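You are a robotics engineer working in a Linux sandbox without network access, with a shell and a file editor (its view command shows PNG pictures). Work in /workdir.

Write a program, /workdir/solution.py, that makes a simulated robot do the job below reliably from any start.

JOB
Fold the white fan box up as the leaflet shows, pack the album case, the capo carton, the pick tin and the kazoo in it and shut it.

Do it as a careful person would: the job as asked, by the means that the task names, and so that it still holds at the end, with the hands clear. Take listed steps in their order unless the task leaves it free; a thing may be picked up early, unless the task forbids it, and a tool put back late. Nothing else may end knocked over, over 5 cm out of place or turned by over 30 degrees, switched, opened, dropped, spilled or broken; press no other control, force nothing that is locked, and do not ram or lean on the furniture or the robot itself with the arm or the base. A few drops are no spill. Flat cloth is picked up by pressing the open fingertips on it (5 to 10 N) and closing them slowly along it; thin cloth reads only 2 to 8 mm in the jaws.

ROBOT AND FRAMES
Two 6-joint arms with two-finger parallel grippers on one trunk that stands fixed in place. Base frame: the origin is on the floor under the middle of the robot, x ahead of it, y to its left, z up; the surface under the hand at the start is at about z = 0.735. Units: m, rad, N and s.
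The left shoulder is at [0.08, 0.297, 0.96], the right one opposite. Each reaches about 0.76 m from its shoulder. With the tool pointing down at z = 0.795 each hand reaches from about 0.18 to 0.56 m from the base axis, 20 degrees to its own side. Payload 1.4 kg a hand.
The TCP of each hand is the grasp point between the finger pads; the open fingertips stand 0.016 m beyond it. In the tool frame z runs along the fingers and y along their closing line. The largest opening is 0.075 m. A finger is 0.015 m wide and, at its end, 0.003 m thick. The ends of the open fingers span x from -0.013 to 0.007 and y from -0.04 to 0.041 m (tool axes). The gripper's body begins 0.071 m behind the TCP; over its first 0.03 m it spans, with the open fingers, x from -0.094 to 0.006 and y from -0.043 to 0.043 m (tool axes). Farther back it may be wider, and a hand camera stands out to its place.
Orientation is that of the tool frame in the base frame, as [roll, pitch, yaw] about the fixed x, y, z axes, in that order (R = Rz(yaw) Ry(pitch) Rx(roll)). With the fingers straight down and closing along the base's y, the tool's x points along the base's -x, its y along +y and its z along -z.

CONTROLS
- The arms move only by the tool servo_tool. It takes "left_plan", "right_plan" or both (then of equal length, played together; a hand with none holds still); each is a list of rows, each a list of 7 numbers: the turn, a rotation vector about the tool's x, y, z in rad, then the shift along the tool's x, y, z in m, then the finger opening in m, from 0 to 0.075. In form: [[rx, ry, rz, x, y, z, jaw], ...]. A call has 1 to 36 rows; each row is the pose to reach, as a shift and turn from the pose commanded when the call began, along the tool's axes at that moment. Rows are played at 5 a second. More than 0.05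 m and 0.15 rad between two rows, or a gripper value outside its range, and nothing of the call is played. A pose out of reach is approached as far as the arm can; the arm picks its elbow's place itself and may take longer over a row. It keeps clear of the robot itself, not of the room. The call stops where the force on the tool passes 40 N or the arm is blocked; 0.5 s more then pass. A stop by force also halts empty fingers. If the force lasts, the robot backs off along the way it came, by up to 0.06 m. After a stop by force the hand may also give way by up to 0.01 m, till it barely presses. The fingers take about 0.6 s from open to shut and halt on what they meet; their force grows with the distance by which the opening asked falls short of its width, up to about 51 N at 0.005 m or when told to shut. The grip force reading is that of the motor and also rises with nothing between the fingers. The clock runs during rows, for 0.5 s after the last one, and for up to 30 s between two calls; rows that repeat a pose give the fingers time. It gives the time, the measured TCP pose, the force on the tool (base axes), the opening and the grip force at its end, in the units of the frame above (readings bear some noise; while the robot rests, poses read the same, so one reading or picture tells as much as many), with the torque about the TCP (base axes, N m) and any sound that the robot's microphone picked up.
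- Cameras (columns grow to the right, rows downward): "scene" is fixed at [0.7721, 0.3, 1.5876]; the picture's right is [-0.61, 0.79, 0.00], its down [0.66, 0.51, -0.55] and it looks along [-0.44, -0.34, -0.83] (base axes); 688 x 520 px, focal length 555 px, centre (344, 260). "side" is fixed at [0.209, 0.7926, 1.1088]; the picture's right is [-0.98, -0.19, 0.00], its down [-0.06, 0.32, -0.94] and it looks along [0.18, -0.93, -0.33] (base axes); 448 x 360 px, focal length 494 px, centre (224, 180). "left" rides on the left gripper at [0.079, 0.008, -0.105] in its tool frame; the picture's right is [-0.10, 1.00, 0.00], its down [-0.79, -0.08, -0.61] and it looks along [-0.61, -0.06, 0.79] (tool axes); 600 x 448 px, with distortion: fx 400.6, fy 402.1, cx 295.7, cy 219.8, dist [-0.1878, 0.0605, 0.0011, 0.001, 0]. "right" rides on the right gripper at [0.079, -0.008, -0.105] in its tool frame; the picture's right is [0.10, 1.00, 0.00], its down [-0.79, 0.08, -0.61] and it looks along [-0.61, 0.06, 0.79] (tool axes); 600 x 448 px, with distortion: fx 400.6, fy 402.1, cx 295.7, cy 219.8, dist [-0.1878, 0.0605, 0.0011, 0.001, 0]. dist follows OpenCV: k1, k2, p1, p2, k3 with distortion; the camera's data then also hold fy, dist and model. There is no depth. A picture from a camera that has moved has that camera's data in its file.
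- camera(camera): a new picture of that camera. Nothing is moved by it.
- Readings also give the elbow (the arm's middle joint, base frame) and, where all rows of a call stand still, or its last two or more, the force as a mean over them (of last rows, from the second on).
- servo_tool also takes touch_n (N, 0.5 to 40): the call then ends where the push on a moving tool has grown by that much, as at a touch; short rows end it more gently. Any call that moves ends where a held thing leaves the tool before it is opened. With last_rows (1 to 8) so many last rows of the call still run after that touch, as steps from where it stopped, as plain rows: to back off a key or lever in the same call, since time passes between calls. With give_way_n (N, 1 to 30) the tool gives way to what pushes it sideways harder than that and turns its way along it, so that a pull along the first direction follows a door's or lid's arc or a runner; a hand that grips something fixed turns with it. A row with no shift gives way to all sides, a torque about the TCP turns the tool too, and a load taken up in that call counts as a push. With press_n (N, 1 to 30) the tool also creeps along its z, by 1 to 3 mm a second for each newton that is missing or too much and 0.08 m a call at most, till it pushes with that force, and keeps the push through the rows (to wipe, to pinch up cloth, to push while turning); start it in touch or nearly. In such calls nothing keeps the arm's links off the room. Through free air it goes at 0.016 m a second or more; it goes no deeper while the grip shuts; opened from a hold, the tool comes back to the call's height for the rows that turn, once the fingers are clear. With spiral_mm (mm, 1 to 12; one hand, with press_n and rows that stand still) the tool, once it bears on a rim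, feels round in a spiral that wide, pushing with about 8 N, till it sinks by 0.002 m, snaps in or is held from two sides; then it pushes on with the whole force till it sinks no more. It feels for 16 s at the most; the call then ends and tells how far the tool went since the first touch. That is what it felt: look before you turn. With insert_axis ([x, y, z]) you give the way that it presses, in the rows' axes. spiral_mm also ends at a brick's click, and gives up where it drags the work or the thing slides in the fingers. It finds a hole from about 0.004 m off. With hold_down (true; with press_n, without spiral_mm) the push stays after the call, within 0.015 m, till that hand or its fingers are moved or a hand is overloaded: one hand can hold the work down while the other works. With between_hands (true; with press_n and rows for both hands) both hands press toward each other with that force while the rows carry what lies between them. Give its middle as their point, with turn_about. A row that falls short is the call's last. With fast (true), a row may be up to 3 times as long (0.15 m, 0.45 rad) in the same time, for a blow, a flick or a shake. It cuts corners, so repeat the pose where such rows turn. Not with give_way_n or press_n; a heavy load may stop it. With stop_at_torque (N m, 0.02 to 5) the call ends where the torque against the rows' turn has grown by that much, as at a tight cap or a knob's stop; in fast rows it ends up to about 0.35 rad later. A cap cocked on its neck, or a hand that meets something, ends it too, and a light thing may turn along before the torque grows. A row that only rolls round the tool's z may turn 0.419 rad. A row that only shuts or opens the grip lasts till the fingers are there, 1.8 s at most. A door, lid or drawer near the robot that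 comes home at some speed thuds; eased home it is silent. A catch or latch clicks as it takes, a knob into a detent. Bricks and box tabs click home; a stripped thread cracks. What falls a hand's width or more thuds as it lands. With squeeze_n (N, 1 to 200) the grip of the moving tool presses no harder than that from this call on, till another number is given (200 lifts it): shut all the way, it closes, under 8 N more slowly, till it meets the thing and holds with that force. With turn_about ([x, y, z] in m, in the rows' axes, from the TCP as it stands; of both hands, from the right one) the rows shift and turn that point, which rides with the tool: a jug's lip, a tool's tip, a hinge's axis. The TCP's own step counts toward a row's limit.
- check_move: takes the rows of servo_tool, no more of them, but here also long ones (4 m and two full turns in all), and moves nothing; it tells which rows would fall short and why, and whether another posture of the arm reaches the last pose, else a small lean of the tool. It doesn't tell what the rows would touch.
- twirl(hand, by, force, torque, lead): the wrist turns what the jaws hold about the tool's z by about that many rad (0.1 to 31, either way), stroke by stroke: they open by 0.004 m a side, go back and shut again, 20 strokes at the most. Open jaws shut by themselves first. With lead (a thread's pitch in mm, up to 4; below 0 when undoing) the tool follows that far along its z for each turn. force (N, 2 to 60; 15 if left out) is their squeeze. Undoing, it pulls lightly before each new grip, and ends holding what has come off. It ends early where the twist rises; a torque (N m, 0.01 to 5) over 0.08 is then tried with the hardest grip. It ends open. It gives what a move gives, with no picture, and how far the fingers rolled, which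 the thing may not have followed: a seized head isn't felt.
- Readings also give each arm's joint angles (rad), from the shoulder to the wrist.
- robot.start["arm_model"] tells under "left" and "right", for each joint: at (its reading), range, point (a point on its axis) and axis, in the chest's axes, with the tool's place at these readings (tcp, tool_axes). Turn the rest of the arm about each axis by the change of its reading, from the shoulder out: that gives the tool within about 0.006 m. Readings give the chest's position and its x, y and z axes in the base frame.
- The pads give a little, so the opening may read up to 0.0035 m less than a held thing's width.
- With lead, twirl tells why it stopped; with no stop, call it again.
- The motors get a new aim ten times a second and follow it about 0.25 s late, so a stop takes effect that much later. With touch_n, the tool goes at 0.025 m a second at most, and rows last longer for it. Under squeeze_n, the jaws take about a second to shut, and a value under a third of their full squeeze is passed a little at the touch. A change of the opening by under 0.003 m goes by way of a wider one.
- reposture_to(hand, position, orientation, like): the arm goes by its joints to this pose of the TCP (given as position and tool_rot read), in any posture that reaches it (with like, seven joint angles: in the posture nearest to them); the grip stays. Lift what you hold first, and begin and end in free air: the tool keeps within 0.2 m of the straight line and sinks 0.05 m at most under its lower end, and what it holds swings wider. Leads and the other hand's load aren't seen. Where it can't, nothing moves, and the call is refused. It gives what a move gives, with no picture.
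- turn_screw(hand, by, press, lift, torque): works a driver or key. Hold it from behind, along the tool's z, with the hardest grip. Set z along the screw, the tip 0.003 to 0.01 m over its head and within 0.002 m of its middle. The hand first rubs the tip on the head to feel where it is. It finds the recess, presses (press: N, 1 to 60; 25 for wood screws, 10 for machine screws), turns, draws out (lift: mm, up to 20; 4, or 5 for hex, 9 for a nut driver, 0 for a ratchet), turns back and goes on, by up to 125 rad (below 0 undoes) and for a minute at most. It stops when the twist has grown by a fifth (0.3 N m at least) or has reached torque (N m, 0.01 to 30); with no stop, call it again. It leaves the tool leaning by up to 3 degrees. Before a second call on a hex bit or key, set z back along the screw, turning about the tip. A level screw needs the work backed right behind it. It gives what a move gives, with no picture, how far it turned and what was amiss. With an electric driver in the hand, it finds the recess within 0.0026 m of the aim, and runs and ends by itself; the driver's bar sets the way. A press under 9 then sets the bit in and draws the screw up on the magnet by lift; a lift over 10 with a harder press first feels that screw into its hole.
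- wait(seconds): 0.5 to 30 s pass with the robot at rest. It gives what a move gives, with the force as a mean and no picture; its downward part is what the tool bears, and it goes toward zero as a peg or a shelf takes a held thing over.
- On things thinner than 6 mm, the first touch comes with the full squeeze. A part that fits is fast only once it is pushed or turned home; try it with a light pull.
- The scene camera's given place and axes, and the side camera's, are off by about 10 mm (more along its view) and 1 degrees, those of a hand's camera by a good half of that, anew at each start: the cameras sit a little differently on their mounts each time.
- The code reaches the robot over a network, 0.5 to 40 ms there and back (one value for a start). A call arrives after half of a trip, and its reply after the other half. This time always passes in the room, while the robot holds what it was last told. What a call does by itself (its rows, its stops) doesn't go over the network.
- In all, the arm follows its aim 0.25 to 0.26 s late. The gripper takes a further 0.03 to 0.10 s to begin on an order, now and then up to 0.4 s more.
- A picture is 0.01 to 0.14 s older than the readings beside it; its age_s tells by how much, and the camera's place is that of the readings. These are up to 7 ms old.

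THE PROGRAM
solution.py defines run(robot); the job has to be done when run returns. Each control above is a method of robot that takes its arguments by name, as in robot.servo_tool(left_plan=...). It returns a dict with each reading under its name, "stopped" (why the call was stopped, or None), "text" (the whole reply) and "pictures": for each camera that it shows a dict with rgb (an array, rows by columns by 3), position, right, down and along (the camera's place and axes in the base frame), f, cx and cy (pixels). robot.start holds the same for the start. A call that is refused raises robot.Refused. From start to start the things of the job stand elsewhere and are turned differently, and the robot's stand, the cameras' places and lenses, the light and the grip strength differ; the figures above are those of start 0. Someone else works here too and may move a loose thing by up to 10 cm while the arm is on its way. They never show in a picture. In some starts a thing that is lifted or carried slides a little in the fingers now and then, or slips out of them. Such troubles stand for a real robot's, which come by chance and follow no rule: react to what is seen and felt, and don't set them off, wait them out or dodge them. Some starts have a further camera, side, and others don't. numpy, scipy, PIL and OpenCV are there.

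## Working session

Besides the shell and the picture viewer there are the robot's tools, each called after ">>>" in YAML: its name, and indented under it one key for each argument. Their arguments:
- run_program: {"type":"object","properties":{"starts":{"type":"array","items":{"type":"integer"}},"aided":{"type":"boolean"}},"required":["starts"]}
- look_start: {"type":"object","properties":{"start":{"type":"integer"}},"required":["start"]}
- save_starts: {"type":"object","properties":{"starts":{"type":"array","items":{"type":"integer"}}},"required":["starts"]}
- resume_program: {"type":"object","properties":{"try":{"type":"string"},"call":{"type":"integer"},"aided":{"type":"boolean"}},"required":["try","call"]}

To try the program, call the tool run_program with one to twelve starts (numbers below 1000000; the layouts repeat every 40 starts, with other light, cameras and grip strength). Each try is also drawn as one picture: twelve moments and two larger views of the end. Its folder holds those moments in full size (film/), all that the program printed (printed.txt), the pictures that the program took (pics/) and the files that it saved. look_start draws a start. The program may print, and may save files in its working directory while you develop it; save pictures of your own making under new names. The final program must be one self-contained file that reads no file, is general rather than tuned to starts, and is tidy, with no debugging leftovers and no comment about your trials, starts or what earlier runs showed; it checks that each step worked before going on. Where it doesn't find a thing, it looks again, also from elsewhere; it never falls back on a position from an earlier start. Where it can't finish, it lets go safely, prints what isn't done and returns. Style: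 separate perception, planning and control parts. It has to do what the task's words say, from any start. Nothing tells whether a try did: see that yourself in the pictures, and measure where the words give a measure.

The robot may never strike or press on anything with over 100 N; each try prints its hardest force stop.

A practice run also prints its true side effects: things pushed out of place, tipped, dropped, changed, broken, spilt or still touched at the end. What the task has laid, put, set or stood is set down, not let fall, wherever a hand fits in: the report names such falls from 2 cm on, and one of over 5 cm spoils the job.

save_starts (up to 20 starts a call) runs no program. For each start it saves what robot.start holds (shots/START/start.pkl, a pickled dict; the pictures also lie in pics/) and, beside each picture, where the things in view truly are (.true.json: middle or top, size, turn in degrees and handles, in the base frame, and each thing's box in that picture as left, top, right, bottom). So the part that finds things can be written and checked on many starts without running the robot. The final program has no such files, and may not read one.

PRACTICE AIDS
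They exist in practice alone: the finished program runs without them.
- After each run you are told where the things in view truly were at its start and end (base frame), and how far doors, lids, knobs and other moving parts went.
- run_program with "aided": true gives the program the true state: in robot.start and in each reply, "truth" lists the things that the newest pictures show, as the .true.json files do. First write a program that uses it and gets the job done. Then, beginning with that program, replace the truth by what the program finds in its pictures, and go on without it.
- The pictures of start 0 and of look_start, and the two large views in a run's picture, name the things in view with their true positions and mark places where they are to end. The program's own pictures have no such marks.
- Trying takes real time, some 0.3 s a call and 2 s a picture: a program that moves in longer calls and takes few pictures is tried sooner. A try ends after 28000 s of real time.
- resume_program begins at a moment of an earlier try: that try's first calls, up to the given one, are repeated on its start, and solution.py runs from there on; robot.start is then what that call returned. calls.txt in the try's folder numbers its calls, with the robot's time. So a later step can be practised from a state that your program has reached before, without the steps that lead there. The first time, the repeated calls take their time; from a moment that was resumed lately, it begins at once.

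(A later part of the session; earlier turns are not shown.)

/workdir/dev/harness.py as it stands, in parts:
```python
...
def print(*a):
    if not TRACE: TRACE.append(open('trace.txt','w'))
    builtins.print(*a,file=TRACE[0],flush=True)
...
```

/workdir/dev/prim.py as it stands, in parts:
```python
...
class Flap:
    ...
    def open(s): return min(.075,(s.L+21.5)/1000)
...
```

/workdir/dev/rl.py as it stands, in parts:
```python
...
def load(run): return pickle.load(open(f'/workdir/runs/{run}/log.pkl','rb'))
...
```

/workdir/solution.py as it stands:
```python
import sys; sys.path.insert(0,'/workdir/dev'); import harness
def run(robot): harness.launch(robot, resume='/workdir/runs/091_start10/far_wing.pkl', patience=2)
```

```bash
cd /workdir && cat src/m_fold.py
```

```text
from l_worker import *
# ======================================================================================================================
# Skills: folding
# ======================================================================================================================

STANDING = {"far wall": 70, "near wall": 66, "far wing": 83, "near wing": 83, "flap": 56}
LEAST_TILT = 22


class BoxFolder(Worker):
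    def angle(self, name):
        return self.tracker.folds[name]

    def check_panel(self, folder):
        """Looks at what a folding move has done. A tilted tray may have tipped back, and its lid up against the hand."""
        tilt = self.angle("base")
        if tilt < 5:
            self.look(folder.hand)
            return
        tipped = [{"base": (tilt - rise, 0.3 + 0.4 * (tilt - rise)), "back wall": (rise, 6)} for rise in (tilt, tilt / 2)]
        self.doubts = (*self.doubts, *tipped)
        self.rig.wait(1.5)
        if self.look("scene", folder.hand) and self.angle("back wall") > 5:
            self.foresee(tipped[0], {"base": (tilt, 4), "back wall": (0, 0.3)})
            self.do((folder, [raised(folder.hover(), 95, stride=15), Way(rows=6)]))
            self.look("scene", folder.hand)

    def lift(self, task, name):
        """Raises a flat or nearly flat panel by some degrees."""
        lifter, = self.get_ready(task)
        angle = self.angle(name)
        self.foresee({name: (angle + 11, 4)}, {name: (angle, 2)}, {name: (angle + 24, 5)}, shift=5)
        if not (self.lift_flat(lifter) if angle < 5 else self.lift_further(lifter, angle)):
            self.foresee({name: (angle, 2)})
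        self.do((lifter, lifter.let_go()), squeeze=FULL_SQUEEZE)
        self.check_panel(lifter)
        if self.angle(name) < angle + 4:
            self.failed.append(lifter)

    def land_beside_edge(self, lifter):
        """Sets the outer finger down until it stands close outside a flat panel. Returns where it stands."""
        wanted = aim = lifter.reach + lifter.GAP
        for _ in range(3):
            self.do((lifter, lifter.land(aim)), squeeze=FULL_SQUEEZE)
            x = self.felt(lifter, lifter.outer(lifter.opening))[0]
            if abs(x - wanted) < 2:
                break
            aim += 0.8 * (wanted - x)
        return x

    def lift_flat(self, lifter):
        """Tells whether the fingers got a grip."""
        self.do((lifter, lifter.close_gap(self.land_beside_edge(lifter))), squeeze=lifter.SQUEEZE)
        width = self.rig.width(lifter.hand)
        self.do((lifter, lifter.take_flat_edge(self.felt(lifter, lifter.outer(width))[0], width)))
        if not self.await_grip(lifter, 7) or self.rig.width(lifter.hand) < lifter.reach:
            return False
        width = self.rig.width(lifter.hand)
        lifter = lifter.moved(self.felt(lifter, lifter.outer(width))[0] - lifter.reach)
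        self.do((lifter, lifter.first_swing(width) + [Way(rows=12)]))
        return True

    def lift_further(self, lifter, angle):
        """Tells whether the fingers got a grip."""
        squeeze, press, pull = lifter.loads(angle)
        self.do((lifter, lifter.take_raised_edge(angle, press, pull)), squeeze=squeeze)
        if not self.await_grip(lifter, 3) and self.rig.width(lifter.hand) < 25:
            return False
        self.do((lifter, lifter.further_swing(angle) + [Way(rows=12)]))
        return True

    def bend(self, task, name):
        """Bends a raised panel over so far that it stays up."""
        bender, = self.get_ready(task)
        angle, is_wall = self.angle(name), "wall" in name
        self.foresee({name: (77 if is_wall else 65, 6)}, {name: (angle, 3)}, {name: (52, 7)})
        self.do((bender, bender.take_raised_edge(angle, 11, 1) + bender.stand_up(angle)), squeeze=8)
        self.do((bender, bender.pinch()), squeeze=30)
        self.await_grip(bender, 15)
        self.do((bender, bender.bend()), squeeze=40)
        self.rig.wait(10 if is_wall else 2)
        self.do((bender, bender.let_go()), squeeze=FULL_SQUEEZE)
        self.check_panel(bender)

    def overfold(self, task, name):
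        folder, = self.get_ready(task)
        angle = self.angle(name)
        self.foresee({name: (89, 6)}, {name: (angle, 3)}, {name: (112, 8)})
        self.do((folder, folder.close_in()), squeeze=9)
        if self.await_grip(folder, 6) and self.rig.width(folder.hand) > 35:
            width = self.rig.arms[folder.hand].jaw = self.rig.width(folder.hand)
            folder = folder.moved(self.felt(folder, folder.outer(width))[0] - 1.5)
            self.do((folder, folder.fold_over(1.5 - width)), squeeze=FULL_SQUEEZE)
            self.rig.wait(6)
        self.do((folder, folder.let_go()), squeeze=FULL_SQUEEZE)
        self.check_panel(folder)

    def stand_panel_up(self, name):
        """One move toward a standing side wall, wing or flap. Tells whether it stands."""
        if "lid" in lineage(name) and self.angle("base") < LEAST_TILT:
            self.tilt_tray(name, self.planner.tilting_again)
            return False
        tasks, angle = self.planner.stages[name], self.angle(name)
        phase = int(np.searchsorted((30, 55)[:len(tasks) - 1], angle))
        self.make_room(name, tasks[phase:])
        (self.lift, self.bend, self.overfold)[phase](tasks[phase], name)
        return self.angle(name) > STANDING[name]

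    def fold_ear(self, name):
        self.make_room(name, self.planner.stages[name])
        sweeper, holder = self.get_ready(self.planner.stages[name][0])
        angle, wall = self.angle(name), PANELS[name].parent
        lean = self.angle(wall)
        behind = sweeper.get_behind(angle, lean)
        self.foresee({name: (83, 6), wall: (lean - 2, 5)}, *({name: (a, 9)} for a in (angle, 30, 57, 105)))
        self.do((holder, holder.press()), (sweeper, behind[:1]))
        self.do((sweeper, behind + sweeper.sweep(angle, lean)))
        self.rig.wait(7)
        self.do((sweeper, sweeper.let_go(lean)))
        if name == "far front ear":
            self.do((sweeper, sweeper.right_wall(lean)))
        self.do((holder, holder.let_go()))
        self.look(sweeper.hand, holder.hand)
        if self.angle(name) < 74:
            self.failed.append(sweeper)
        return self.angle(name) >= 74

    def hold_near_wall(self, holder):
        """Returns the holder for the wall as it stands, and its pose in the box frame."""
        holder = holder.for_folds(self.tracker.folds)
        self.pinch(holder)
        return holder, inverse(self.tracker.box) @ self.rig.aimed(holder.hand).tool

    def raise_front_wall(self, stage):
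        self.make_room(stage, self.planner.stages[stage])
        scooper, holder = self.get_ready(self.planner.stages[stage][0])
        holder, held = self.hold_near_wall(holder)
        grip = self.grip_on_box(holder)
        self.foresee({"front wall": (45, 7), "wall top": (2, 2), "inner wall": (2, 2)},
                     {"front wall": (0, 3)}, {"front wall": (22, 9)}, shift=6)
        self.do((holder, holder.roll(held)))
        self.do((scooper, scooper.reach_under()))
        self.do((holder, holder.press(held, 3, 6)), (scooper, [scooper.at_angle(18, rows=6)]))
        self.follow(holder, grip)
        self.do((scooper, scooper.raise_wall() + [Way(rows=15)]))
        self.follow(holder, grip)
        self.do((scooper, scooper.let_go()))
        self.do((holder, holder.let_go()))
        self.look(scooper.hand, holder.hand)
        return self.angle("front wall") > 25

    def crease_wall_top(self, stage):
        self.make_room(stage, self.planner.stages[stage])
        creaser, holder = self.get_ready(self.planner.stages[stage][0])
        holder, held = self.hold_near_wall(holder)
        self.do((holder, holder.press(held, 3, 4)))
        if not self.look(creaser.hand):
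            return False
        grip, angle = self.grip_on_box(holder), self.angle("front wall")
        self.foresee(*({"front wall": (12, 6), "wall top": (top, 8), "inner wall": (inner, 4 + inner / 4)}
                       for top, inner in ((62, 2), (5, 50), (20, 2))))
        self.do((creaser, creaser.press_flat(angle)))
        self.do((creaser, creaser.pinch()), squeeze=30)
        self.await_grip(creaser, 15)
        self.do((creaser, creaser.bend()), squeeze=40)
        self.rig.wait(8)
        self.follow(holder, grip)
        self.do((creaser, creaser.let_go()), squeeze=FULL_SQUEEZE)
        self.do((holder, holder.let_go()))
        self.look(creaser.hand, holder.hand)
        return self.angle("wall top") > 42

    def roll_inner_wall(self):
        roller, holder = self.get_ready(self.planner.stages["inner wall"][0])
        holder, held = self.hold_near_wall(holder)
        self.do((holder, holder.press(held, 3, 4)))
        if not self.look(roller.hand):
            return
        front, top, inner = (self.angle(name) for name in ("front wall", "wall top", "inner wall"))
        rolled = {"front wall": (91, 2), "wall top": (76, 5), "inner wall": (102, 5), "far wall": (87, 4), "near wall": (88, 2),
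                  "far front ear": (88, 2), "near front ear": (88, 2)}
        self.foresee(rolled, *({"front wall": (48, 9), "wall top": (55, 8), "inner wall": (inner, 12), "far wall": (77, 4),
                                "near wall": (77, 4), "far front ear": (80, 4), "near front ear": (80, 4)} for inner in (5, 30, 60)),
                     {"front wall": (12, 6), "wall top": (75, 12), "inner wall": (2, 4), "far wall": (73, 4), "near wall": (77, 4),
                      "far front ear": (80, 4), "near front ear": (80, 4)})
        self.do((roller, roller.get_behind(front, top, inner) + roller.raise_wall(front, 55, inner)))
        self.do((holder, holder.press(held, 93 - holder.angle, 5)))
        grip = self.grip_on_box(holder)
        self.do((roller, roller.raise_wall(55, 90, inner)))
        for force in (12, 14, 16, 18):
            self.follow(holder, grip)
            self.do((roller, roller.ease() + roller.press_in(force)))
            if self.felt(roller, roller.tip(-26))[1] < 40:
                self.do((roller, roller.descend()))
                self.follow(holder, grip)
                self.do((holder, [Way(pushes=[], rows=2), Way(jaw=14, rows=3)]))
                self.seat_tabs(roller)
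                break
        self.do((roller, roller.let_go()))
        self.do((holder, holder.for_folds({"near wall": 89}).let_go()))
        self.look(roller.hand, holder.hand)

    def seat_tabs(self, seater):
        """Nudges the inner wall on, a little farther each time, until its tabs drop into their slots."""
        self.do((seater, seater.close_in()))
        for opening in (11.3, 10.5, 9.7, 9, 8):
            if "click" not in self.rig.heard:
                self.do((seater, seater.nudge(opening)))

    def lock_front(self, stage):
        """Rolls the inner wall in and presses its tabs into their slots, which is heard."""
        tasks = self.planner.stages[stage]
        self.make_room(stage, tasks)
        self.rig.heard = ""
        if self.is_rolled():
            seater, = self.get_ready(tasks[1])
            self.tracker.unsettle(6, 2)
            self.do((seater, seater.straddle()))
            self.seat_tabs(seater)
            self.do((seater, seater.let_go()))
        else:
            self.roll_inner_wall()
        if "click" not in self.rig.heard and self.is_rolled():
            presser, = self.get_ready(tasks[2])
            self.do((presser, presser.take(20) + presser.let_go()))
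        if "click" in self.rig.heard:
            self.tracker.lock(LOCKED)
            self.doubts = ()
        return "click" in self.rig.heard

    def is_rolled(self):
        return sum(map(self.angle, ("front wall", "wall top", "inner wall"))) > 245

    def tilt_tray(self, stage, tasks):
        """Holds the lid down and tilts the tray so far that it stays up."""
        self.make_room(stage, tasks)
        tilter, holder = self.get_ready(tasks[0])
        angle = self.angle("base") + self.angle("back wall")
        self.do((holder, holder.press()))
        if angle > 5:
            self.foresee({"base": (angle, 4), "back wall": (0, 0.3)}, shift=10)
            if not self.look("scene", tilter.hand):
                return
            angle = self.angle("base")
        self.foresee({"base": (36, 5), "back wall": (0, 0.3)}, {"base": (angle, 2)}, {"base": (18, 7)},
                     {"base": (0, 0.3), "back wall": (25, 9)}, shift=9)
        self.do((tilter, tilter.touch(angle)))
        self.do((tilter, tilter.tilt(angle)))
        self.rig.wait(10)
        self.do((tilter, tilter.let_go()))
        self.do((holder, [holder.at(2), Way(shifted(holder.at(holder.height - 20).tool, -80 * Y))]))
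        self.look("scene", holder.hand)

    def fold_back_wall(self, stage):
        is_creased = self.angle("base") + self.angle("back wall") > 14
        self.tilt_tray(stage, self.planner.tilting_again if is_creased else self.planner.stages[stage])
        return self.angle("base") > LEAST_TILT

    def set_tray_down(self, stage):
        if self.angle("base") < 5:
            return True
        self.make_room(stage, self.planner.stages[stage])
        leveller, = self.get_ready(self.planner.stages[stage][0])
        angle = self.angle("base")
        self.foresee({"base": (0, 0.3), "back wall": (angle, 5)}, {"base": (angle, 4), "back wall": (0, 0.3)}, shift=8)
        self.do((leveller, leveller.push_down(angle)))
        self.look("scene", leveller.hand)
        return self.angle("base") < 5

    def shut_lid(self, stage):
        self.make_room(stage, self.planner.stages[stage])
        tucker, pusher = self.get_ready(self.planner.stages[stage][0])
        wall = self.angle("back wall")
        self.foresee({"back wall": (89, 2), "lid": (92, 2), "flap": (87, 2), "far wing": (90, 2), "near wing": (90, 2)},
                     *({"back wall": (back, 8), "lid": (lid, 10), "flap": (66, 8)} for back, lid in ((45, 5), (50, 45), (75, 75))))
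        self.do((tucker, tucker.take(12)), (pusher, [pusher.hover(wall), pusher.behind(wall, 35, stride=20)]))
        self.check_holds(tucker)
        self.do((pusher, pusher.raise_lid(wall)), (tucker, tucker.press(12, 3.5)))
        self.check_holds(tucker, pusher)
        self.do((tucker, tucker.stand_back()))
        self.do((pusher, [pusher.lower(55)]))
        stages = [(v, 88, (-push, -0.2 * push), 55, (0.8 * push, -3.5 - 0.3 * push)) for v, push in ((84, 2), (76, 5), (68, 5.5))]
        stages += [(67, z, (-5.5, 0), lid, (4.5, -press)) for lid, z, press in ((61, 80, 7), (67, 72, 8), (73, 68, 10), (79, 68, 12))]
        for v, z, on_flap, lid, on_lid in stages:
            self.do((tucker, [tucker.before_flap(v, z, on_flap, rows=4)]), (pusher, [pusher.lower(lid, on_lid)]))
            self.check_holds(tucker, pusher)
        self.do((tucker, tucker.withdraw()), (pusher, [pusher.lower(82, (0, -6))]))
        self.do((pusher, pusher.press_shut() + [Way(rows=12)]))
        self.do((pusher, [Way(pushes=[]), raised(pusher.press_shut()[0], 110)]))
        self.look("scene", pusher.hand)
        return self.angle("lid") > 85
```

```bash
cd /workdir && cat src/j_planner.py
```

```text
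from g_tracker import *
from i_styles import *
# ======================================================================================================================
# Planning: which hand does a step in which style, where the box must be for it, and how the hands get there
# ======================================================================================================================

AMPLE = 25.0       # mm of margin beyond which more is of no use
PLACES = grid(np.arange(270, 571, 25), np.arange(-345, -19, 25), np.arange(-40, 31, 10))
PARKED = {hand: pose(DOWN, (270, 390 * SIDE[hand], 1000)) for hand in HANDS}

EARS = ("near back ear", "far back ear", "far front ear", "near front ear")
EARS_IN = {**WALLS_UP, **dict.fromkeys(EARS, 84)}
FRONT_UP = {**EARS_IN, "front wall": 45, "wall top": 3, "inner wall": 3}
LOCKED = {"far wall": 89, "near wall": 89, "front wall": 89.5, "wall top": 82, "inner wall": 97.5,
          "far front ear": 89.6, "near front ear": 89.6}
TRAY = {**EARS_IN, **LOCKED}
TILTED = {**TRAY, "base": 34}
WINGS_UP = {"far wing": 90, "near wing": 90, "flap": 66}
OPEN_BOX = {**TRAY, **WINGS_UP, "back wall": 34}


@dataclass
class Task:
    """A step with the state of the folds at it. A team has a list of parts to choose from for each hand in it."""
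    name: str
    folds: dict
    teams: list


def folding_task(kind, name, folds):
    alongs = {"wall": (-20, 25, -50), "wing": (-220,), "flap": (-10, 30, -40)}[name.split()[-1]]
    lean_cost = {Lifter: 0.5, Bender: 0.15, Overfolder: 0.5}[kind]
    parts = [kind(name, Stance(hand, crease_frame(name, along, folds), facing, lean), lean_cost * abs(lean) + order)
             for hand in HANDS for order, along in enumerate(alongs) for facing in (-1, 1) for lean in (0, 10, 20, -10)]
    return Task(f"{kind.__name__} {name}", folds, [[parts]])


def pressers(hand, spots, force, away):
    """Parts that hold the box down, with the hand leaning away along v from the other one."""
    return [Presser(hand, spot, pointing(yaw, lean_u, -away * lean_v), force, 0.05 * lean_u + 0.03 * abs(yaw))
            for spot in spots for yaw in (0, -30 * away) for lean_u in (5, 20) for lean_v in (20, 35)]


def ear_task(name):
    teams = []
    for hand, spots, away in (("right", ((-20, 180), (40, 180)), 1), ("left", ((0, -150), (0, -220)), -1)):
        sweepers = [Sweeper(hand, name, pointing(yaw, lean_u, lean_v))
                    for yaw, lean_u, lean_v in grid(range(-135, 136, 45), (-10, 0, 12, 24), away * np.array([-12, 0, 12, 24]))]
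        teams.append([sorted(sweepers, key=lambda part: part.cost)[:45], pressers(OTHER[hand], spots, 12, away)])
    return Task("Sweeper " + name, WALLS_UP, teams)


def wall_holders(folds):
    frame = crease_frame("near wall", -40, folds)
    return [WallHolder("near wall", folds["near wall"], Stance("right", frame, -1, lean), 0.2 * abs(lean - 33))
            for lean in (33, 25, 40)]


def front_stances(spots, leans=(18, 10, 26, 34)):
    """Stances of the left hand at the front wall, with their costs."""
    return [(lengthwise("left", u, lean), 0.3 * abs(lean - leans[0]) + 0.05 * abs(u - spots[0]))
            for u in spots for lean in leans]


def pinching_task(folds):
    pinchers = [Pincher(name, folds[name], Stance(hand, crease_frame(name, along, folds), facing, lean), 0.1 * abs(lean))
                for name in PANEL_REACH if 60 < folds.get(name, 0) < 100 and name != "flap"
                for along in ((-25, 25) if "wall" in name else (-220,))
                for hand in HANDS for facing in (-1, 1) for lean in (0, 15, 30, -15)]
    return Task("Pincher", folds, [[pinchers]])


def dragging_task(folds):
    spots = [(u, v) for u, v in ((0, -40), (-35, -40), (0, -110)) if folds["base"] < 5 and folds["back wall"] < 5]
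    return Task("Dragger", folds, [[[Presser(hand, spot, pointing(yaw, lean), 10, 0.1 * lean - 0.1 * spot[0])
                                     for hand in HANDS for spot in spots for yaw in (-90, 0, 90) for lean in (0, 20, 35)]]])


def looking_task(hand, yaw, lean_u, lean_v, spot, height, folds):
    parts = [Looker(hand, np.add(spot, (u, v)), pointing(yaw + turned, lean_u + 10 * lean, lean_v - 8 * SIDE[hand] * lean),
                    height + rise, abs(u) / 25 + abs(v) / 20 + 2 * lean + rise / 20 + abs(turned) / 10)
             for u, v, lean, rise, turned in grid((-60, 0, 60), (-80, 0, 80), (0, 2), (0, 70), (-30, 0, 30))]
    return Task("look", folds, [[parts]])


def handlers(good, hand, frame, leans, tilts, spare):
    return [Handler(good, Stance(hand, frame, facing, lean), tilt, spare)
            for facing in (-1, 1) for lean in leans for tilt in tilts if good.size[0] * abs(sin(tilt)) < good.size[2] - 2.5]


def placing_task(good, hand):
    parts = handlers(good, hand, good.place_in_box, (15, 22, 29, 8, 0), (0, -6, 6, -12, 12, -18, 18), 6)
    return Task(f"Handler {hand} {good.name}", OPEN_BOX, [[parts]])


def picking_task(good, frame, placer):
    """For a good at a frame in the box frame. It's taken with the lean that it's set down with, or nearly so."""
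    in_box = block_distance(frame[:3, 3], *PACKING_SPACE) < 0
    parts = handlers(good, placer.hand, frame, placer.stance.lean + np.array([0, -8, 8]), range(-36, 37, 6), 14 if in_box else 26)
    for part in parts:
        part.cost = 0.5 * abs(part.tilt) + abs(part.stance.lean - placer.stance.lean)
    return Task("Picker", OPEN_BOX, [[parts]])


def make_tasks():
    """The tasks of each stage of the job."""
    stages = {}
    for name in WALLS_UP:
        stages[name] = [folding_task(kind, name, {}) for kind in (Lifter, Bender)]
    for name in EARS:
        stages[name] = [ear_task(name)]
    stages["front wall"] = [Task("Scooper", EARS_IN, [
        [[Scooper(*stance) for stance in front_stances((10, -15))], wall_holders(EARS_IN)]])]
    stages["wall top"] = [Task("Creaser", FRONT_UP, [
        [[Creaser(*stance) for stance in front_stances((0, -15))], wall_holders(FRONT_UP)]])]
    stages["inner wall"] = [
        Task("Roller", FRONT_UP, [[[Roller(*stance) for stance in front_stances((10, -10))], wall_holders(FRONT_UP)]]),
        Task("Seater", TRAY, [[[Seater(*stance) for stance in front_stances((10, -10))]]]),
        Task("TopPresser", TRAY, [[[TopPresser(*stance) for stance in front_stances((0,))]]])]
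    back_holders = [Presser("right", (u, -112), pointing(yaw, lean_u, 33), 13, 0.1 * abs(lean_u - 15))
                    for u in (-5, 30) for yaw in (0, 25) for lean_u in (5, 15, 25)]
    lid_holders = [Presser("right", (u, v), pointing(yaw, lean_u, 25), 13, 0.1 * abs(lean_u - 15), 150)
                   for u in (-5, 25) for v in (-165, -195) for yaw in (0, 25) for lean_u in (5, 15, 25)]
    stages["back wall"], again = ([Task(f"Tilter {start}", folds, [
        [[Tilter(*stance, start) for stance in front_stances((-40, -10))], holders]])]
        for start, folds, holders in ((0, TRAY, back_holders), (28, {**TILTED, **WINGS_UP}, lid_holders)))
    for name in ("near wing", "far wing", "flap"):
        kinds = (Lifter, Bender, Overfolder) if "wing" in name else (Lifter, Bender)
        stages[name] = [folding_task(kind, name, {**TILTED, **WINGS_UP}) for kind in kinds]
    stages["tray"] = [Task("Leveller", {**TILTED, **WINGS_UP}, [[[Leveller(*stance) for stance in front_stances((-30, 0))]]])]
    for name, good in GOODS.items():
        stages[name] = [placing_task(good, "left")]
    lid_pushers = [LidPusher(lengthwise("right", 5, lean), 0.3 * abs(lean - 20)) for lean in (20, 10, 30)]
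    stages["lid"] = [Task("Tucker", OPEN_BOX, [[[Tucker(*stance) for stance in front_stances((0,))], lid_pushers]])]
    return stages, again


def hand_points(opening):
    return np.vstack([finger_points(opening, -1)[:4], finger_points(opening, 1)[:4],
                      *(corners(*block) for block in hand_blocks(opening))])


def gap_to_card(tools, jaws, card):
    """For each tool pose in the box frame, the gap from the gripper, above its fingers, to the card and the table."""
    gaps = []
    for tool, jaw in zip(tools, jaws):
        local, blocks = within(tool, card), hand_blocks(jaw)
        gaps.append(min(min(block_distance(local, *block).min(), apply(tool, corners(*block))[:, 2].min() - CARD)
                        for block in blocks))
    return np.array(gaps)


class Planner:
    def __init__(self, tracker):
        self.tracker, self.room = tracker, None
        self.stages, self.tilting_again = make_tasks()
        self.previews, self.maps = {}, {}

    def preview(self, task, part):
        """A part's poses, wrenches and openings, and its gap to the parts of the box that it has to leave alone."""
        if part not in self.previews:
            tools, wrenches, jaws = path_points(part.preview())
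            self.previews[part] = tools, wrenches, jaws, gap_to_card(tools, jaws, card_points(task.folds, part.works)).min()
        return self.previews[part]

    def postures(self, task, part, frames):
        """A part's true and commanded postures for each of an array of box frames."""
        tools, wrenches, _, _ = self.preview(task, part)
        posture = Posture(part.hand, joints_for(part.hand, frames[:, None] @ tools))
        torques = posture.torques(turned_wrench(frames, wrenches))
        errors = self.tracker.belief[part.hand + " joints"]
        return posture, Posture(part.hand, posture.joints - errors + torques * JOINT_GIVE), torques

    def margins(self, task, part, frames):
        """By how many mm, up to AMPLE, a part keeps within all limits, for each of an array of box frames."""
        tools, _, jaws, gap = self.preview(task, part)
        readings = joints_for(part.hand, frames[:, None] @ tools) - self.tracker.belief[part.hand + " joints"]
        margins = np.minimum(reach_margin(readings).min(1), min(AMPLE, 3 * (gap - 3)))
        for point in part.footing:
            margins = np.minimum(margins, apply(frames, point)[:, 0] - self.room.edge)
        hopeful = margins > -15
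        if hopeful.any():
            posture, commanded, torques = self.postures(task, part, frames[hopeful])
            points = apply(posture.tool, np.array([hand_points(jaw) for jaw in jaws]))
            clearance = (self.room.thing_distance if part.at_goods else self.room.clearance)(points)
            margins[hopeful] = np.min([
                margins[hopeful], reach_margin(commanded.joints).min(1) + 5,
                np.minimum(body_distance(posture.tool), body_distance(commanded.tool)).min(1) - 10,
                (3000 - np.abs(torques[..., 3:]).max((1, 2))) / 30, 1.5 * (clearance.min((1, 2)) - 4)], 0)
        return margins

    @staticmethod
    def worth(margins, cost):
        """Styles are told apart by their cost only where there is room for that."""
        return np.where(margins > 0, margins * AMPLE / (AMPLE + cost), margins)

    def room_margins(self, folds, frames):
        """The same for the box itself, which has to lie on the table, clear of everything."""
        fallen = [{**folds, "base": 0, "back wall": folds["base"]}] if folds.get("base", 0) > 5 else []
        points = apply(frames, np.vstack([card_points(state)[::2] for state in (folds, *fallen)]))
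        balance = apply(frames, np.array([(0, 20, 0), (0, -170, 0)]))[..., 0].min(1) - self.room.edge - 20
        return np.min([2 * self.room.clearance(points).min(1), block_distance(points, *MOUNTING_PLATE).min(1),
                       balance, np.full(len(frames), AMPLE)], 0)

    def hopes(self, task):
        """For each of PLACES, a task's worth if the arms were never in each other's way."""
        if task.name not in self.maps:
            frames = on_table(PLACES)
            worths = self.room_margins(task.folds, frames)
            free = worths > 0
            teams = [np.min([np.max([self.worth(self.margins(task, part, frames[free]), part.cost) for part in parts], 0)
                             for parts in team], 0) for team in task.teams]
            worths[free] = np.minimum(worths[free], np.max(teams, 0))
            self.maps[task.name] = worths
        return self.maps[task.name]

    def gap_between(self, task, parts, frame):
        """The least gap between the arms while they play two parts together."""
        both = [self.postures(task, part, frame[None])[:2] for part in parts]
        count = max(posture.joints.shape[1] for posture, _ in both)
        moments = [np.vstack([one.joints[0, np.minimum(np.arange(count), one.joints.shape[1] - 1)] for one in postures])
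                   for postures in both]
        return arm_distance(*(Posture(part.hand, joints) for part, joints in zip(parts, moments))).min()

    def choose(self, task, frames, extra_cost=lambda part: 0.0):
        """The worth of the best parts for a task that is done at each of these box frames, and those parts."""
        options = []
        for team in task.teams:
            ranks = [sorted(((self.worth(self.margins(task, part, frames).min(), part.cost + extra_cost(part)), part)
                             for part in parts), key=lambda rank: -rank[0])[:12] for parts in team]
            options += [(min(worths), sum(worths), parts) for worths, parts in (zip(*c) for c in itertools.product(*ranks))]
        best = (-np.inf, ())
        for worth, _, parts in sorted(options, key=lambda option: option[:2], reverse=True)[:60]:
            if worth <= best[0]:
                break
            if len(parts) == 2:
                worth = min(worth, 2 * (self.gap_between(task, parts, frames[0]) - 12))
            best = max(best, (worth, parts), key=lambda option: option[0])
        return best

    def plan_handling(self, good, frame):
        """The best parts to pick a good from a frame and to set it into its slot; none if no hand can do both."""
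        box, options = self.tracker.box, [(0.0, ())]
        for task in (self.stages[good.name][0], placing_task(good, "right")):
            parts = task.teams[0][0]
            for lean in {part.stance.lean for part in parts}:
                placing = replace(task, teams=[[[part for part in parts if part.stance.lean == lean]]])
                worth, (placer,) = self.choose(placing, box[None])
                if worth > 0:
                    other, (picker,) = self.choose(picking_task(good, inverse(box) @ frame, placer), box[None])
                    options.append((min(worth, other) * (1 + 0.02 * (worth + other)) if other > 0 else other, (picker, placer)))
            if max(worth for worth, _ in options) > 0:
                break
        return max(options, key=lambda option: option[0])[1]

    def rate(self, tasks, place):
        return min(self.choose(task, on_table([place]))[0] for task in tasks)

    def best_place(self, tasks, later, folds):
        """The worth and the place of the box, folded as it is, that is best for tasks and good for the later stages."""
        worths = np.min([self.room_margins(folds, on_table(PLACES))] + [self.hopes(task) for task in tasks], 0)
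        if not pinching_task(folds).teams[0][0]:
            turns = np.abs(PLACES[:, 2] - self.tracker.belief["box"][2])
            worths[turns > turns.min() + 1] = -np.inf
        gains, lasting = -0.005 * np.linalg.norm((PLACES - self.tracker.belief["box"]) * [1, 1, 4], axis=1), worths
        for stage in later:
            lasting = np.min([lasting] + [self.hopes(task) for task in stage], 0)
            gains += 0.2 * np.clip(lasting, 0, 15)
        best = (-np.inf, -np.inf, None)
        for index in np.argsort(-(worths + gains))[:12]:
            if worths[index] + gains[index] <= best[0]:
                break
            worth = min(worths[index], self.rate(tasks, PLACES[index]))
            best = max(best, (worth + gains[index], worth, PLACES[index]), key=lambda option: option[0])
        return best[1:]

    def plan_carry(self, goal, folds, extra_cost):
        """The part that slides the box farthest toward the goal, and the places on its way."""
        start = self.tracker.belief["box"]
        pinching, dragging = (pinching_task(folds), goal - start), (dragging_task(folds), (goal - start) * [1, 1, 0])
        for (task, step), share in ((pinching, 1), (pinching, 0.7), (dragging, 1), (pinching, 0.4), (dragging, 0.5), (pinching, 0.2)):
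            places = np.linspace(start, start + share * step, 5)
            worth, parts = self.choose(task, on_table(places), extra_cost)
            if worth > 2 and length(step) > (8 if task is pinching[0] else 14):
                return parts[0], places
        return None, None

    def route(self, posture, goal, other, opening):
        """The least gap and the poses of a way by the joints that bows up as far as needed to keep clear."""
        end = joints_for(posture.hand, goal)
        count = 2 + int(np.abs(end - posture.joints).max() / 0.1)
        shares = np.linspace(0, 1, count + 1)[:, None]
        card = apply(self.tracker.box, card_points(self.tracker.folds))
        blade = ((-40, -opening / 2 - 10, -54), (6, opening / 2 + 10, TIP_Z))
        best = (-np.inf, None)
        for bow in (0, 0.08, 0.18, 0.3, 0.5):
            joints = posture.joints + shares * (end - posture.joints)
            joints[:, 1:3] -= bow * np.minimum(1, 4 * np.minimum(shares, 1 - shares)) * [0.6, 0.6]
            way = Posture(posture.hand, joints)
            points, local = apply(way.tool, hand_points(opening)), within(way.tool, card)
            gaps = np.array([
                body_distance(way.tool), arm_distance(way, other), self.room.clearance(points).min(1),
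                points[..., 2].min(1) - TABLE_Z - 25, reach_margin(joints) + 25,
                np.min([block_distance(local, *block).min(1) for block in hand_blocks(opening) + [blade]], 0)])
            gap = (gaps - np.minimum(gaps[:, [0, -1]].min(1) - 2, 30)[:, None]).min()
            if gap > best[0] + 2:
                best = (gap, way.tool[1:])
            if gap >= 0:
                break
        return best
```

```bash
cd /workdir && cat src/g_goods.py && grep -n "class Handler" -A75 src/i_styles.py && cat src/k_control.py
```

```text
from d_goods import *
from f_room import *
# ======================================================================================================================
# Perception: the goods
# ======================================================================================================================

FINE_CELL = 2


@dataclass
class Sighting:
    frame: np.ndarray
    score: float           # how well the patch stands out, from 0 to 1


def disc(diameter):
    return cv2.getStructuringElement(cv2.MORPH_ELLIPSE, (diameter, diameter))


def likeness_map(colour, white, sharpness, good):
    """From 0 to 1, how much each mm of a plane looks like a good, by the logs of its colours and of a white."""
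    tints = colour[..., :2] - colour[..., 1:]
    misses = np.min([(((tints - tint[:2]) / tint[2:]) ** 2).sum(-1) for tint in good.tints], 0)
    tinted = cv2.morphologyEx(np.exp(-0.25 * misses ** 1.5).astype(np.float32), cv2.MORPH_CLOSE, disc(7))
    if not good.ink:
        return tinted
    green = colour[..., 1]
    ground = cv2.morphologyEx(green, cv2.MORPH_OPEN if good.ink > 0 else cv2.MORPH_CLOSE, disc(7))
    bright = np.clip((np.maximum(ground, green) - white + 1) / 0.3, 0, 1)
    printed = np.clip(2 * (green - ground) / (good.ink * sharpness) - 1, 0, 1) * bright
    if good.ink > 0:
        return tinted * cv2.dilate(printed, disc(31))
    # The pale good has the tint of the table and the card, so only the patch that its print encloses counts.
    return cv2.morphologyEx(cv2.morphologyEx(printed, cv2.MORPH_CLOSE, disc(15)) * tinted, cv2.MORPH_OPEN, disc(15))


def top_view(belief, view, frame, cells):
    """For a grid of points in a frame: the logs of their colours and of a white, the sharpness, and which are in sight."""
    eye = inverse(frame) @ camera_pose(belief, view)
    local = within(eye, cells)
    pixels = view.pixels(local)
    pixels_a_mm = view.focal[0] / length(eye[:3, 3])
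    colour = np.log(cv2.GaussianBlur(view.rgb.astype(np.float32), (0, 0), max(0.7, 0.35 * pixels_a_mm)) + 8)
    seen = view.inside(pixels, 1) & (local[..., 2] > 30) & (view.read(free_pixels(belief, view, 2), pixels) > 0.5)
    return view.read(colour, pixels), np.percentile(colour[..., 1], 90), min(1.0, 0.8 * pixels_a_mm), seen


def rim_distance(good, points, place):
    """Signed distance of points from the outline of a good at x, y and yaw."""
    half = np.array(good.size[:2]) / 2
    return block_distance((points[..., :2] - place[:2]) @ turn(Z, place[2])[:2, :2], -half, half)


def footprint_filter(good, yaw):
    """Takes the mean within a good's outline, less the mean in a ring around it."""
    steps = FINE_CELL * np.arange(-36, 37)
    distances = rim_distance(good, grid(steps, steps), np.array([0, 0, yaw])).reshape(len(steps), -1)
    inside, ring = distances < -1, (distances > 4) & (distances < 12)
    return (inside / inside.sum() - ring / ring.sum()).astype(np.float32)


def centred(good, points, values, place):
    """The place of a patch near a rough one, by its middle and its long axis."""
    for _ in range(3):
        weights = np.clip(values - 0.15, 1e-6, 0.5) * (rim_distance(good, points, place) < 8)
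        spread = np.cov(points[:, :2].T, aweights=weights)
        yaw = angle_of(spread[1, 1] - spread[0, 0], -2 * spread[0, 1]) / 2
        place = np.r_[np.average(points[:, :2], 0, weights), place[2] + np.clip(wrap(yaw - place[2], 180), -4, 4)]
    return place


def sight_good(belief, view, good, frame, span, is_open=lambda point: True):
    """Looks for a good that stands on the x-y plane of a frame, within a span of its origin, at open points."""
    steps = np.arange(-span - 70, span + 71)
    cells = grid(steps, steps, [good.tint_height]).reshape(len(steps), len(steps), 3)
    *looks, seen = top_view(belief, view, frame, cells)
    values, cells = (array[::FINE_CELL, ::FINE_CELL] for array in (likeness_map(*looks, good) * seen, cells))
    yaws = np.arange(0, 180, 10)
    scores = np.array([cv2.filter2D(values, -1, footprint_filter(good, yaw)) for yaw in yaws])
    distances = np.linalg.norm(cells[..., :2], axis=-1) / span
    best = scores.max(0) * (distances <= 1) * is_open(apply(frame, cells))
    row, column = np.unravel_index((best * (1 - 0.25 * distances)).argmax(), best.shape)
    if best[row, column] < 0.33:
        return None
    near = np.linalg.norm(cells - cells[row, column], axis=-1) < 75
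    place = np.r_[cells[row, column, :2], yaws[scores[:, row, column].argmax()]]
    place = centred(good, cells[near], values[near], place)
    return Sighting(frame @ pose(turn(Z, place[2]), (*place[:2], 0)), best[row, column])


def sight_resting_good(belief, room, view, good, middle, span):
    """The same for a good on the table, on the board or in the box, near a point."""
    plane = pose(position=(*middle[:2], room.ground(middle)))
    sighting = sight_good(belief, view, good, plane, span, lambda points: room.thing_distance(points) > 0)
    if sighting:
        sight = apply(sighting.frame, good.tint_height * Z) - camera_pose(belief, view)[:3, 3]
        rise = room.ground(sighting.frame[:3, 3]) - plane[2, 3]
        sighting.frame = shifted(sighting.frame, sight / sight[2] * rise)
    return sighting
604:class Handler(StancePart):
605-    """Takes a good across its width, or sets it down. The stance's frame is that of the good at rest.
606-
607-    The fingertips reach down to what it lies on, so its underside stays level with them.
608-    """
609-    at_goods = True
610-    SQUEEZE = 20
611-
612-    def __init__(self, good, stance, tilt, spare):
613-        super().__init__(stance, 0.3 * abs(stance.lean - 15) + 0.6 * abs(tilt))
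614-        self.good, self.tilt, self.opening = good, tilt, min(WIDEST, good.size[0] + spare)
615-        self.tip_height = good.size[0] / 2 * abs(sin(tilt))
616-
617-    def over(self, frame):
618-        """The same for the good at another frame, or at that frame turned round."""
619-        twin, is_turned = copy.copy(self), frame[:3, 0] @ self.stance.frame[:3, 0] < 0
620-        StancePart.__init__(twin, replace(self.stance, frame=frame @ pose(turn(Z, 180 * is_turned))), self.cost)
621-        return twin
622-
623-    def moved(self, shift):
624-        return self.over(shifted(self.stance.frame, shift))
625-
626-    def at(self, height, force=None, **options):
627-        """With the lower fingertip at a height."""
628-        return self.way(0, height + self.tip_height, self.tilt, self.tip(), force, **options)
629-
630-    def in_view(self, height, **options):
631-        """At a height, and so far back that the camera sees the good."""
632-        way = self.at(height, **options)
633-        return replace(way, tool=shifted(way.tool, (height - 22) * (way.tool[:3, :3] @ [0.35, 0, -1]) * [1, 1, 0]))
634-
635-    def hover(self):
636-        return self.in_view(100, jaw=self.opening, pushes=[])
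637-
638-    def approach(self):
639-        return [self.in_view(42, stride=15), Way(rows=2)]
640-
641-    def touch_down(self):
642-        return [self.at(4, stride=8), self.at(0, (0, -1.2), rows=2), Way(rows=2)]
643-
644-    def close(self):
645-        return [Way(jaw=0, rows=7)]
646-
647-    def let_go(self, width):
648-        opening = max(width, self.good.size[0]) + 6
649-        return [Way(jaw=opening, rows=4), self.at(3, (0, 0), rows=2), self.at(30, stride=8), self.at(65), self.in_view(110)]
650-
651-    def preview(self):
652-        return [self.hover(), self.at(70), self.at(0, (0, -1.2))]
from g_tracker import *
from h_ways import *
# ======================================================================================================================
# Control
# ======================================================================================================================

ROWS_A_CALL = 36
FULL_SQUEEZE = 200
FREE_STEP, LOADED_STEP = 0.13, 0.06


class Interrupted(Exception):
    """A move ended before its last row."""


@dataclass
class Command:
    tool: np.ndarray
    jaw: float
    joint_step: float          # the most that a joint may turn in a row on the way there


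@dataclass
class ArmState:
    command: np.ndarray        # the pose last sent to the arm
    joints: np.ndarray         # the readings that it is meant to give
    jaw: float
    heading: np.ndarray = field(default_factory=lambda: np.zeros(6))   # for each joint, the way it last went
    wrench: np.ndarray = field(default_factory=lambda: np.zeros(6))
    in_step: bool = True       # whether the command is known


class Rig:
    """Moves the soft arms to true poses: it allows for their errors, their friction and the loads that they bear."""

    def __init__(self, robot, tracker):
        self.robot, self.tracker = robot, tracker
        self.readings = robot.start
        self.heard = ""
        self.arms = {hand: self.resting(hand, in_step=False) for hand in HANDS}

    def resting(self, hand, in_step=True):
        tool = tool_reading(self.readings, hand)
        return ArmState(tool, joints_for(hand, tool), min(self.width(hand), WIDEST), in_step=in_step)

    def width(self, hand):
        return 1000 * self.readings[hand + "_width"]

    def grip_force(self, hand):
        return self.readings[hand + "_grip_force"]

    def aimed(self, hand):
        return true_posture(self.tracker.belief, hand, self.arms[hand].joints)

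    def measured(self, hand):
        """The true pose of the tool, by the readings and the load."""
        posture = true_posture(self.tracker.belief, hand, joints_for(hand, tool_reading(self.readings, hand)))
        return Posture(hand, posture.joints - JOINT_FLEX * posture.torques(self.arms[hand].wrench)).tool

    def check_arrival(self, hand):
        """Makes sure that a hand in free air stands where it was sent."""
        distance, angle = separation(tool_reading(self.readings, hand), self.arms[hand].command)
        if distance > 22 or angle > 5:
            self.arms[hand] = self.resting(hand, in_step=False)
            raise Interrupted(f"the {hand} hand is off its way")

    def view(self, camera):
        return View(camera, self.robot.camera(camera=camera)["pictures"][camera], self.readings)

    def take(self, reply):
        self.readings = reply
        self.heard += "".join(line for line in reply["text"].splitlines() if "heard" in line)

    def wait(self, seconds):
        self.take(self.robot.wait(seconds=seconds))

    def reposture(self, hand, tool):
        """Goes by the joints to a pose of the readings. This unloads the arm and makes its command known."""
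        tool = Posture(hand, nearest_reachable(hand, joints_for(hand, tool))).tool
        try:
            self.take(self.robot.reposture_to(hand=hand, position=(tool[:3, 3] / 1000).tolist(),
                                              orientation=Rotation.from_matrix(tool[:3, :3]).as_euler("xyz").tolist()))
        except self.robot.Refused as refusal:
            self.arms[hand].in_step = True
            raise Interrupted(str(refusal)) from refusal
        self.arms[hand] = ArmState(tool, joints_for(hand, tool), self.arms[hand].jaw)

    def commands(self, hand, frame, ways):
        """The command for each row of a path in a frame."""
        if not self.arms[hand].in_step:
            self.reposture(hand, tool_reading(self.readings, hand))
        arm, back = self.arms[hand], inverse(frame)
        rows = path_rows(ways, back @ self.aimed(hand).tool, turned_wrench(back, arm.wrench), arm.jaw)
        commands = []
        for tool, wrench, jaw in rows:
            posture = Posture(hand, joints_for(hand, frame @ tool))
            joints = nearest_reachable(hand, readings_for(self.tracker.belief, posture))
            arm.heading = np.clip(arm.heading + (joints - arm.joints) / np.radians(0.15), -1, 1)
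            arm.joints, arm.wrench, arm.jaw = joints, turned_wrench(frame, wrench), jaw
            lead = posture.friction_band() * arm.heading + posture.torques(arm.wrench) * JOINT_GIVE
            command = Posture(hand, nearest_reachable(hand, joints + lead)).tool
            commands.append(Command(command, jaw, LOADED_STEP if length(wrench[:3]) > 7 else FREE_STEP))
        return commands

    def rows_through(self, goals):
        """Rows, each with a command for each hand, that go through the goals in steps that the arms can follow."""
        last, rows = {hand: self.arms[hand].command for hand in goals[0]}, []
        for goal in goals:
            count = 1
            for hand, command in goal.items():
                distance, angle = separation(last[hand], command.tool)
                turned = np.abs(joints_for(hand, command.tool) - joints_for(hand, last[hand])) * [1, 1, 1, 0.7, 0.7, 0.5]
                count = max(count, int(np.ceil(max(distance / 48, angle / 8.3, turned.max() / command.joint_step))))
            rows += [{hand: replace(command, tool=between(last[hand], command.tool, share)) for hand, command in goal.items()}
                     for share in np.arange(1, count + 1) / count]
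            last = {hand: command.tool for hand, command in goal.items()}
        return rows

    def move(self, paths, frame=np.eye(4), squeeze=None, holding=False):
        """Plays paths, given by hand in a frame, together. Unless holding, it goes on where card leaves the fingers."""
        commands = {hand: self.commands(hand, frame, ways) for hand, ways in paths.items()}
        rows = self.rows_through([{hand: steps[min(number, len(steps) - 1)] for hand, steps in commands.items()}
                                  for number in range(max(map(len, commands.values())))])
        while rows:
            stopped = self.play(rows[:ROWS_A_CALL], squeeze)
            if "out of reach" in self.readings["text"]:
                self.arms.update({hand: self.resting(hand, in_step=False) for hand in (HANDS if stopped else paths)})
                raise Interrupted("a pose was out of reach")
            if not stopped:
                rows = rows[ROWS_A_CALL:]
            elif "left the tool" in stopped and not holding:
                rows = self.taken_up_again(rows, stopped)
            else:
                self.arms = {hand: self.resting(hand) for hand in HANDS}
                raise Interrupted(stopped)

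    def taken_up_again(self, rows, stopped):
        """The rows that a stop has left, for both hands, as it has unloaded both."""
        number = re.search(r"row (\d+)", stopped)
        still = {hand: Command(arm.command, arm.jaw, LOADED_STEP) for hand, arm in self.arms.items()}
        for hand, arm in self.arms.items():
            arm.command = tool_reading(self.readings, hand)
        first = min(int(number.group(1)) if number else ROWS_A_CALL, len(rows)) - 1
        return self.rows_through([{**still, **row} for row in rows[first:]])

    def play(self, rows, squeeze):
        """Sends rows to the robot, and tells why it stopped, if it did."""
        options = {} if squeeze is None else {"squeeze_n": squeeze}
        for hand in rows[0]:
            steps = [(inverse(self.arms[hand].command) @ row[hand].tool, row[hand].jaw) for row in rows]
            options[hand + "_plan"] = [[*rotation_vector(step[:3, :3]).tolist(), *(step[:3, 3] / 1000).tolist(),
                                        float(np.clip(jaw, 0, WIDEST)) / 1000] for step, jaw in steps]
            self.arms[hand].command = rows[-1][hand].tool
        try:
            self.take(self.robot.servo_tool(**options))
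        except self.robot.Refused as refusal:
            self.arms = {hand: self.resting(hand, in_step=False) for hand in HANDS}
            raise Interrupted(str(refusal)) from refusal
        return self.readings["stopped"]
```

```bash
cd /workdir && cat runs/096_start10/trace.txt | tail -60; cat dev/build.py; ls dev/dry_goods.py
```

```text
far wing @257 t675
 [259] r box [ 384 -152   16] e[-11.1 -11.   -1.6] T=28/28 FW=89/90 WT=82/80 IW=98/100 FS=89/90 ffe=90/90 fbe=76/85 NS=89/89 nfe=90/90 nbe=83/83 nw=87/88
   Lifter-r(f-1 l10)
 [268] sc+r box [ 384 -149   17] e[-11.9  -8.8  -1.3] fw=11/11
 [274] sc+r box [ 383 -148   16] e[-11.6  -8.2  -1.1] fw=24/25
 [281] sc+r box [ 381 -147   15] e[-12.1  -8.6  -1.1] fw=36/37
   Bender-r(f-1 l10)
 [289] sc+r box [ 378 -148   15] e[-12.5  -9.   -1.4] fw=65/67
   Overfolder-r(f-1 l10)
 [298] sc+r box [ 378 -148   15] e[-11.7  -9.   -1.4] fw=88/89
flap @298 t793
   Lifter-r(f1 l0)
 [308] sc+r box [ 377 -147   15] e[-11.5  -8.5  -1.4] F=11/12
 [314] sc+r box [ 377 -144   15] e[-11.6  -9.1  -1.4] F=26/27
 [320] sc+r box [ 377 -140   15] e[-11.6  -9.8  -1.5] F=37/37
 [322] r LOST box [ 377 -140   15] e[-11.6  -9.8  -1.5] 
 [324] sc+r box [ 377 -140   15] e[-11.9  -9.6  -1.3] fbe=73/84
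   Bender-r(f1 l10)
 [332] sc+r box [ 375 -143   15] e[-11.9 -10.   -0.9] T=11/10 BW=16/17 F=66/64
 [335] sc+r box [ 378 -157   15] e[-14.5  -1.3  -0.6] T=0/0 BW=25/28 F=67/60
tray @335 t871
album case @335 t871
 [338] l kazo 0.69 e[-16  -8  -2]
   l(f-1 l29 t0) l(f-1 l29 t12)
   slide[-0.  -9.1] width 43.5
 [350] l albu 0.83 e[-13  -7  -7] inbox[ 12 -32  13  -1] tilt0
capo carton @350 t907
   l(f-1 l15 t0) l(f-1 l15 t-6)
   slide[ 7. -0.] width 39.8
 [358] l box [ 378 -163   15] e[-14.6  -6.4  -1.1] fbe=75/84
 [362] l capo 0.91 e[ 0 -7 -3] inbox[-30  29  14 -89] tilt0
pick tin @362 t934
   l(f-1 l29 t0) l(f-1 l29 t0)
   slide[-0.  -1.8] width 45.6
 [374] l box [ 373 -162   15] e[-13.9  -4.5  -1.1] 
 [374] l pick 0.78 e[-14  -7  -3] inbox[-42 -30  12  -1] tilt0
kazoo @374 t965
   l(f1 l29 t0) l(f-1 l29 t6)
   l(f1 l29 t0) l(f-1 l29 t6)
   slide[-0.  -0.4] width 18.5
 [388] l box [ 375 -162   15] e[-12.2  -4.6  -1.1] fbe=78/84
 [388] l kazo 0.73 e[-10 -15  -1] inbox[ 61 -22  15   0] tilt0
   l(f-1 l29 t18) l(f-1 l29 t6)
 [390] l kazo 0.75 e[-13 -16   0] inbox[ 61 -22  15   0] tilt0
 [392] l kazo 0.71 e[-16 -16   0] inbox[ 61 -22  15   0] tilt0
   slide[ 0.  29.1] width 22.8
 [400] l kazo 0.76 e[-12 -12   0] inbox[ 58 -21  15   0] tilt0
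contents @400 t1016
 [402] l albu unseen inbox[ 14 -35  13   0] tilt0
 [402] l capo 0.89 e[-10  -8  -8] inbox[-29  29  14 -89] tilt0
 [402] l pick unseen inbox[-43 -29  12  -1] tilt0
 [402] l kazo 0.57 e[-22   4   6] inbox[ 58 -21  15   0] tilt0
 [405] r albu 0.72 e[-14   2  -2] inbox[ 14 -35  13   0] tilt0
 [405] r pick 0.77 e[-13  -6  -3] inbox[-43 -29  12  -1] tilt0
lid @405 t1027
  carry to [ 370. -170.    0.]
   Tucker-l(f-1 l18) LidPusher-r(f-1 l20)
 [431] sc+r box [ 378 -165    1] e[-12.2  -8.6  -0.9] BW=87/88 L=92/93 F=87/87 fbe=82/90 nbe=82/90
DONE
end @ 435
import glob,re,sys
out=[]
for f in sorted(glob.glob('/workdir/src/*.py')):
    t=re.sub(r'^from [a-z]_\w+ import \*\n','',open(f).read(),flags=re.M); out.append(t.strip('\n'))
open(sys.argv[1] if len(sys.argv)>1 else '/workdir/solution.py','w').write('\n\n\n'.join(out)+'\n')ls: cannot access 'dev/dry_goods.py': No such file or directory
```

```bash
cd /workdir && cat dev/rg.py && ls runs | tail -22 && python - <<'E'
import pickle,glob
for f in sorted(glob.glob('runs/*/log.pkl'))[-22:]:
    L=pickle.load(open(f,'rb'))['looks']
    g=[(l['n'],l['good'][:1]) for l in L if 'good' in l]
    if g: print(f,g)
E
```

```text
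"""replay looks at goods: rg.py run call..."""
import sys,pickle,glob; sys.path[:0]=['/workdir/src','/workdir/dev']; sys.dont_write_bytecode=True
from o_job import *
np.set_printoptions(precision=0,suppress=True,linewidth=200)
run=glob.glob(f'/workdir/runs/{sys.argv[1]}*')[0]; L=pickle.load(open(run+'/log.pkl','rb'))['looks']; room=pickle.load(open(sorted(p for p in glob.glob(run+'/*.pkl') if 'log' not in p)[0],'rb'))['room']
cols=[]
for a in sys.argv[2:]:
    n,_,nm=a.partition(':')
    l=[l for l in L if l['n']==int(n) and 'good' in l and l['good'].startswith(nm)][0]; B=pickle.loads(l['tracker'])['belief']; cam,(pic,rd)=l['views'][0]
    v=View(cam,dict(pic,rgb=cv2.imdecode(pic['rgb'],1)),rd); g=GOODS[l['good']]; eye=camera_pose(B,v)
    s=sight_resting_good(B,room,v,g,l['middle'],l['span']); im=v.rgb.copy()
    st=np.arange(-150,150); ce=grid(st,st,[g.tint_height]).reshape(300,300,3); c,w,sh,se=top_view(B,v,pose(position=(*l['middle'][:2],room.ground(l['middle']))),ce); lk=likeness_map(c,w,sh,g)*se*0.7+0.3*np.exp(c[...,1])/263
    if not s: print(a,'none')
    else:
        t=l['th'][g.name]; print(a,round(s.score,2),np.r_[s.frame[:2,3]-np.array(t['centre'][:2])*1e3,wrap(place_of(s.frame)[2]-t['yaw']-90,180)])
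        cv2.polylines(im,[v.pixels(apply(inverse(eye)@s.frame,g.corners[[1,3,7,5]])).astype(np.int32)],True,(255,0,255))
    cols.append(np.vstack([cv2.resize(x,(400,300)) for x in(im,np.dstack([(lk*255).astype(np.uint8)]*3))]))
cv2.imwrite('/workdir/dev/v/a.png',np.hstack(cols)[...,::-1])
082_start0
083_start0
084_start0
085_start0
086_start0
087_start0
088_start0
089_start0
090_start0
091_start1
091_start10
091_start13
091_start3
091_start4
091_start5
091_start6
091_start9
092_start4
093_start4
094_start4
095_start4
096_start10
runs/088_start0/log.pkl [(312, 'a'), (312, 'c'), (312, 'p'), (312, 'k'), (314, 'a'), (316, 'a'), (318, 'a'), (320, 'a'), (322, 'a'), (328, 'a'), (330, 'a'), (332, 'a'), (334, 'a'), (336, 'a')]
runs/089_start0/log.pkl [(312, 'a'), (312, 'c'), (312, 'p'), (312, 'k'), (314, 'a'), (316, 'a'), (324, 'a'), (326, 'a'), (329, 'a'), (332, 'a'), (334, 'a'), (336, 'a')]
runs/090_start0/log.pkl [(312, 'a'), (312, 'c'), (312, 'p'), (312, 'k'), (314, 'a'), (316, 'a'), (324, 'a'), (326, 'c'), (328, 'c'), (336, 'c'), (338, 'p'), (340, 'p'), (348, 'p'), (350, 'k'), (352, 'k'), (360, 'k'), (362, 'k'), (364, 'k'), (372, 'k')]
runs/096_start10/log.pkl [(338, 'a'), (338, 'c'), (338, 'p'), (338, 'k'), (340, 'a'), (342, 'a'), (350, 'a'), (352, 'c'), (354, 'c'), (362, 'c'), (364, 'p'), (366, 'p'), (374, 'p'), (376, 'k'), (378, 'k'), (380, 'k'), (388, 'k'), (390, 'k'), (392, 'k'), (400, 'k'), (402, 'a'), (402, 'c'), (402, 'p'), (402, 'k'), (405, 'a'), (405, 'p')]
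```

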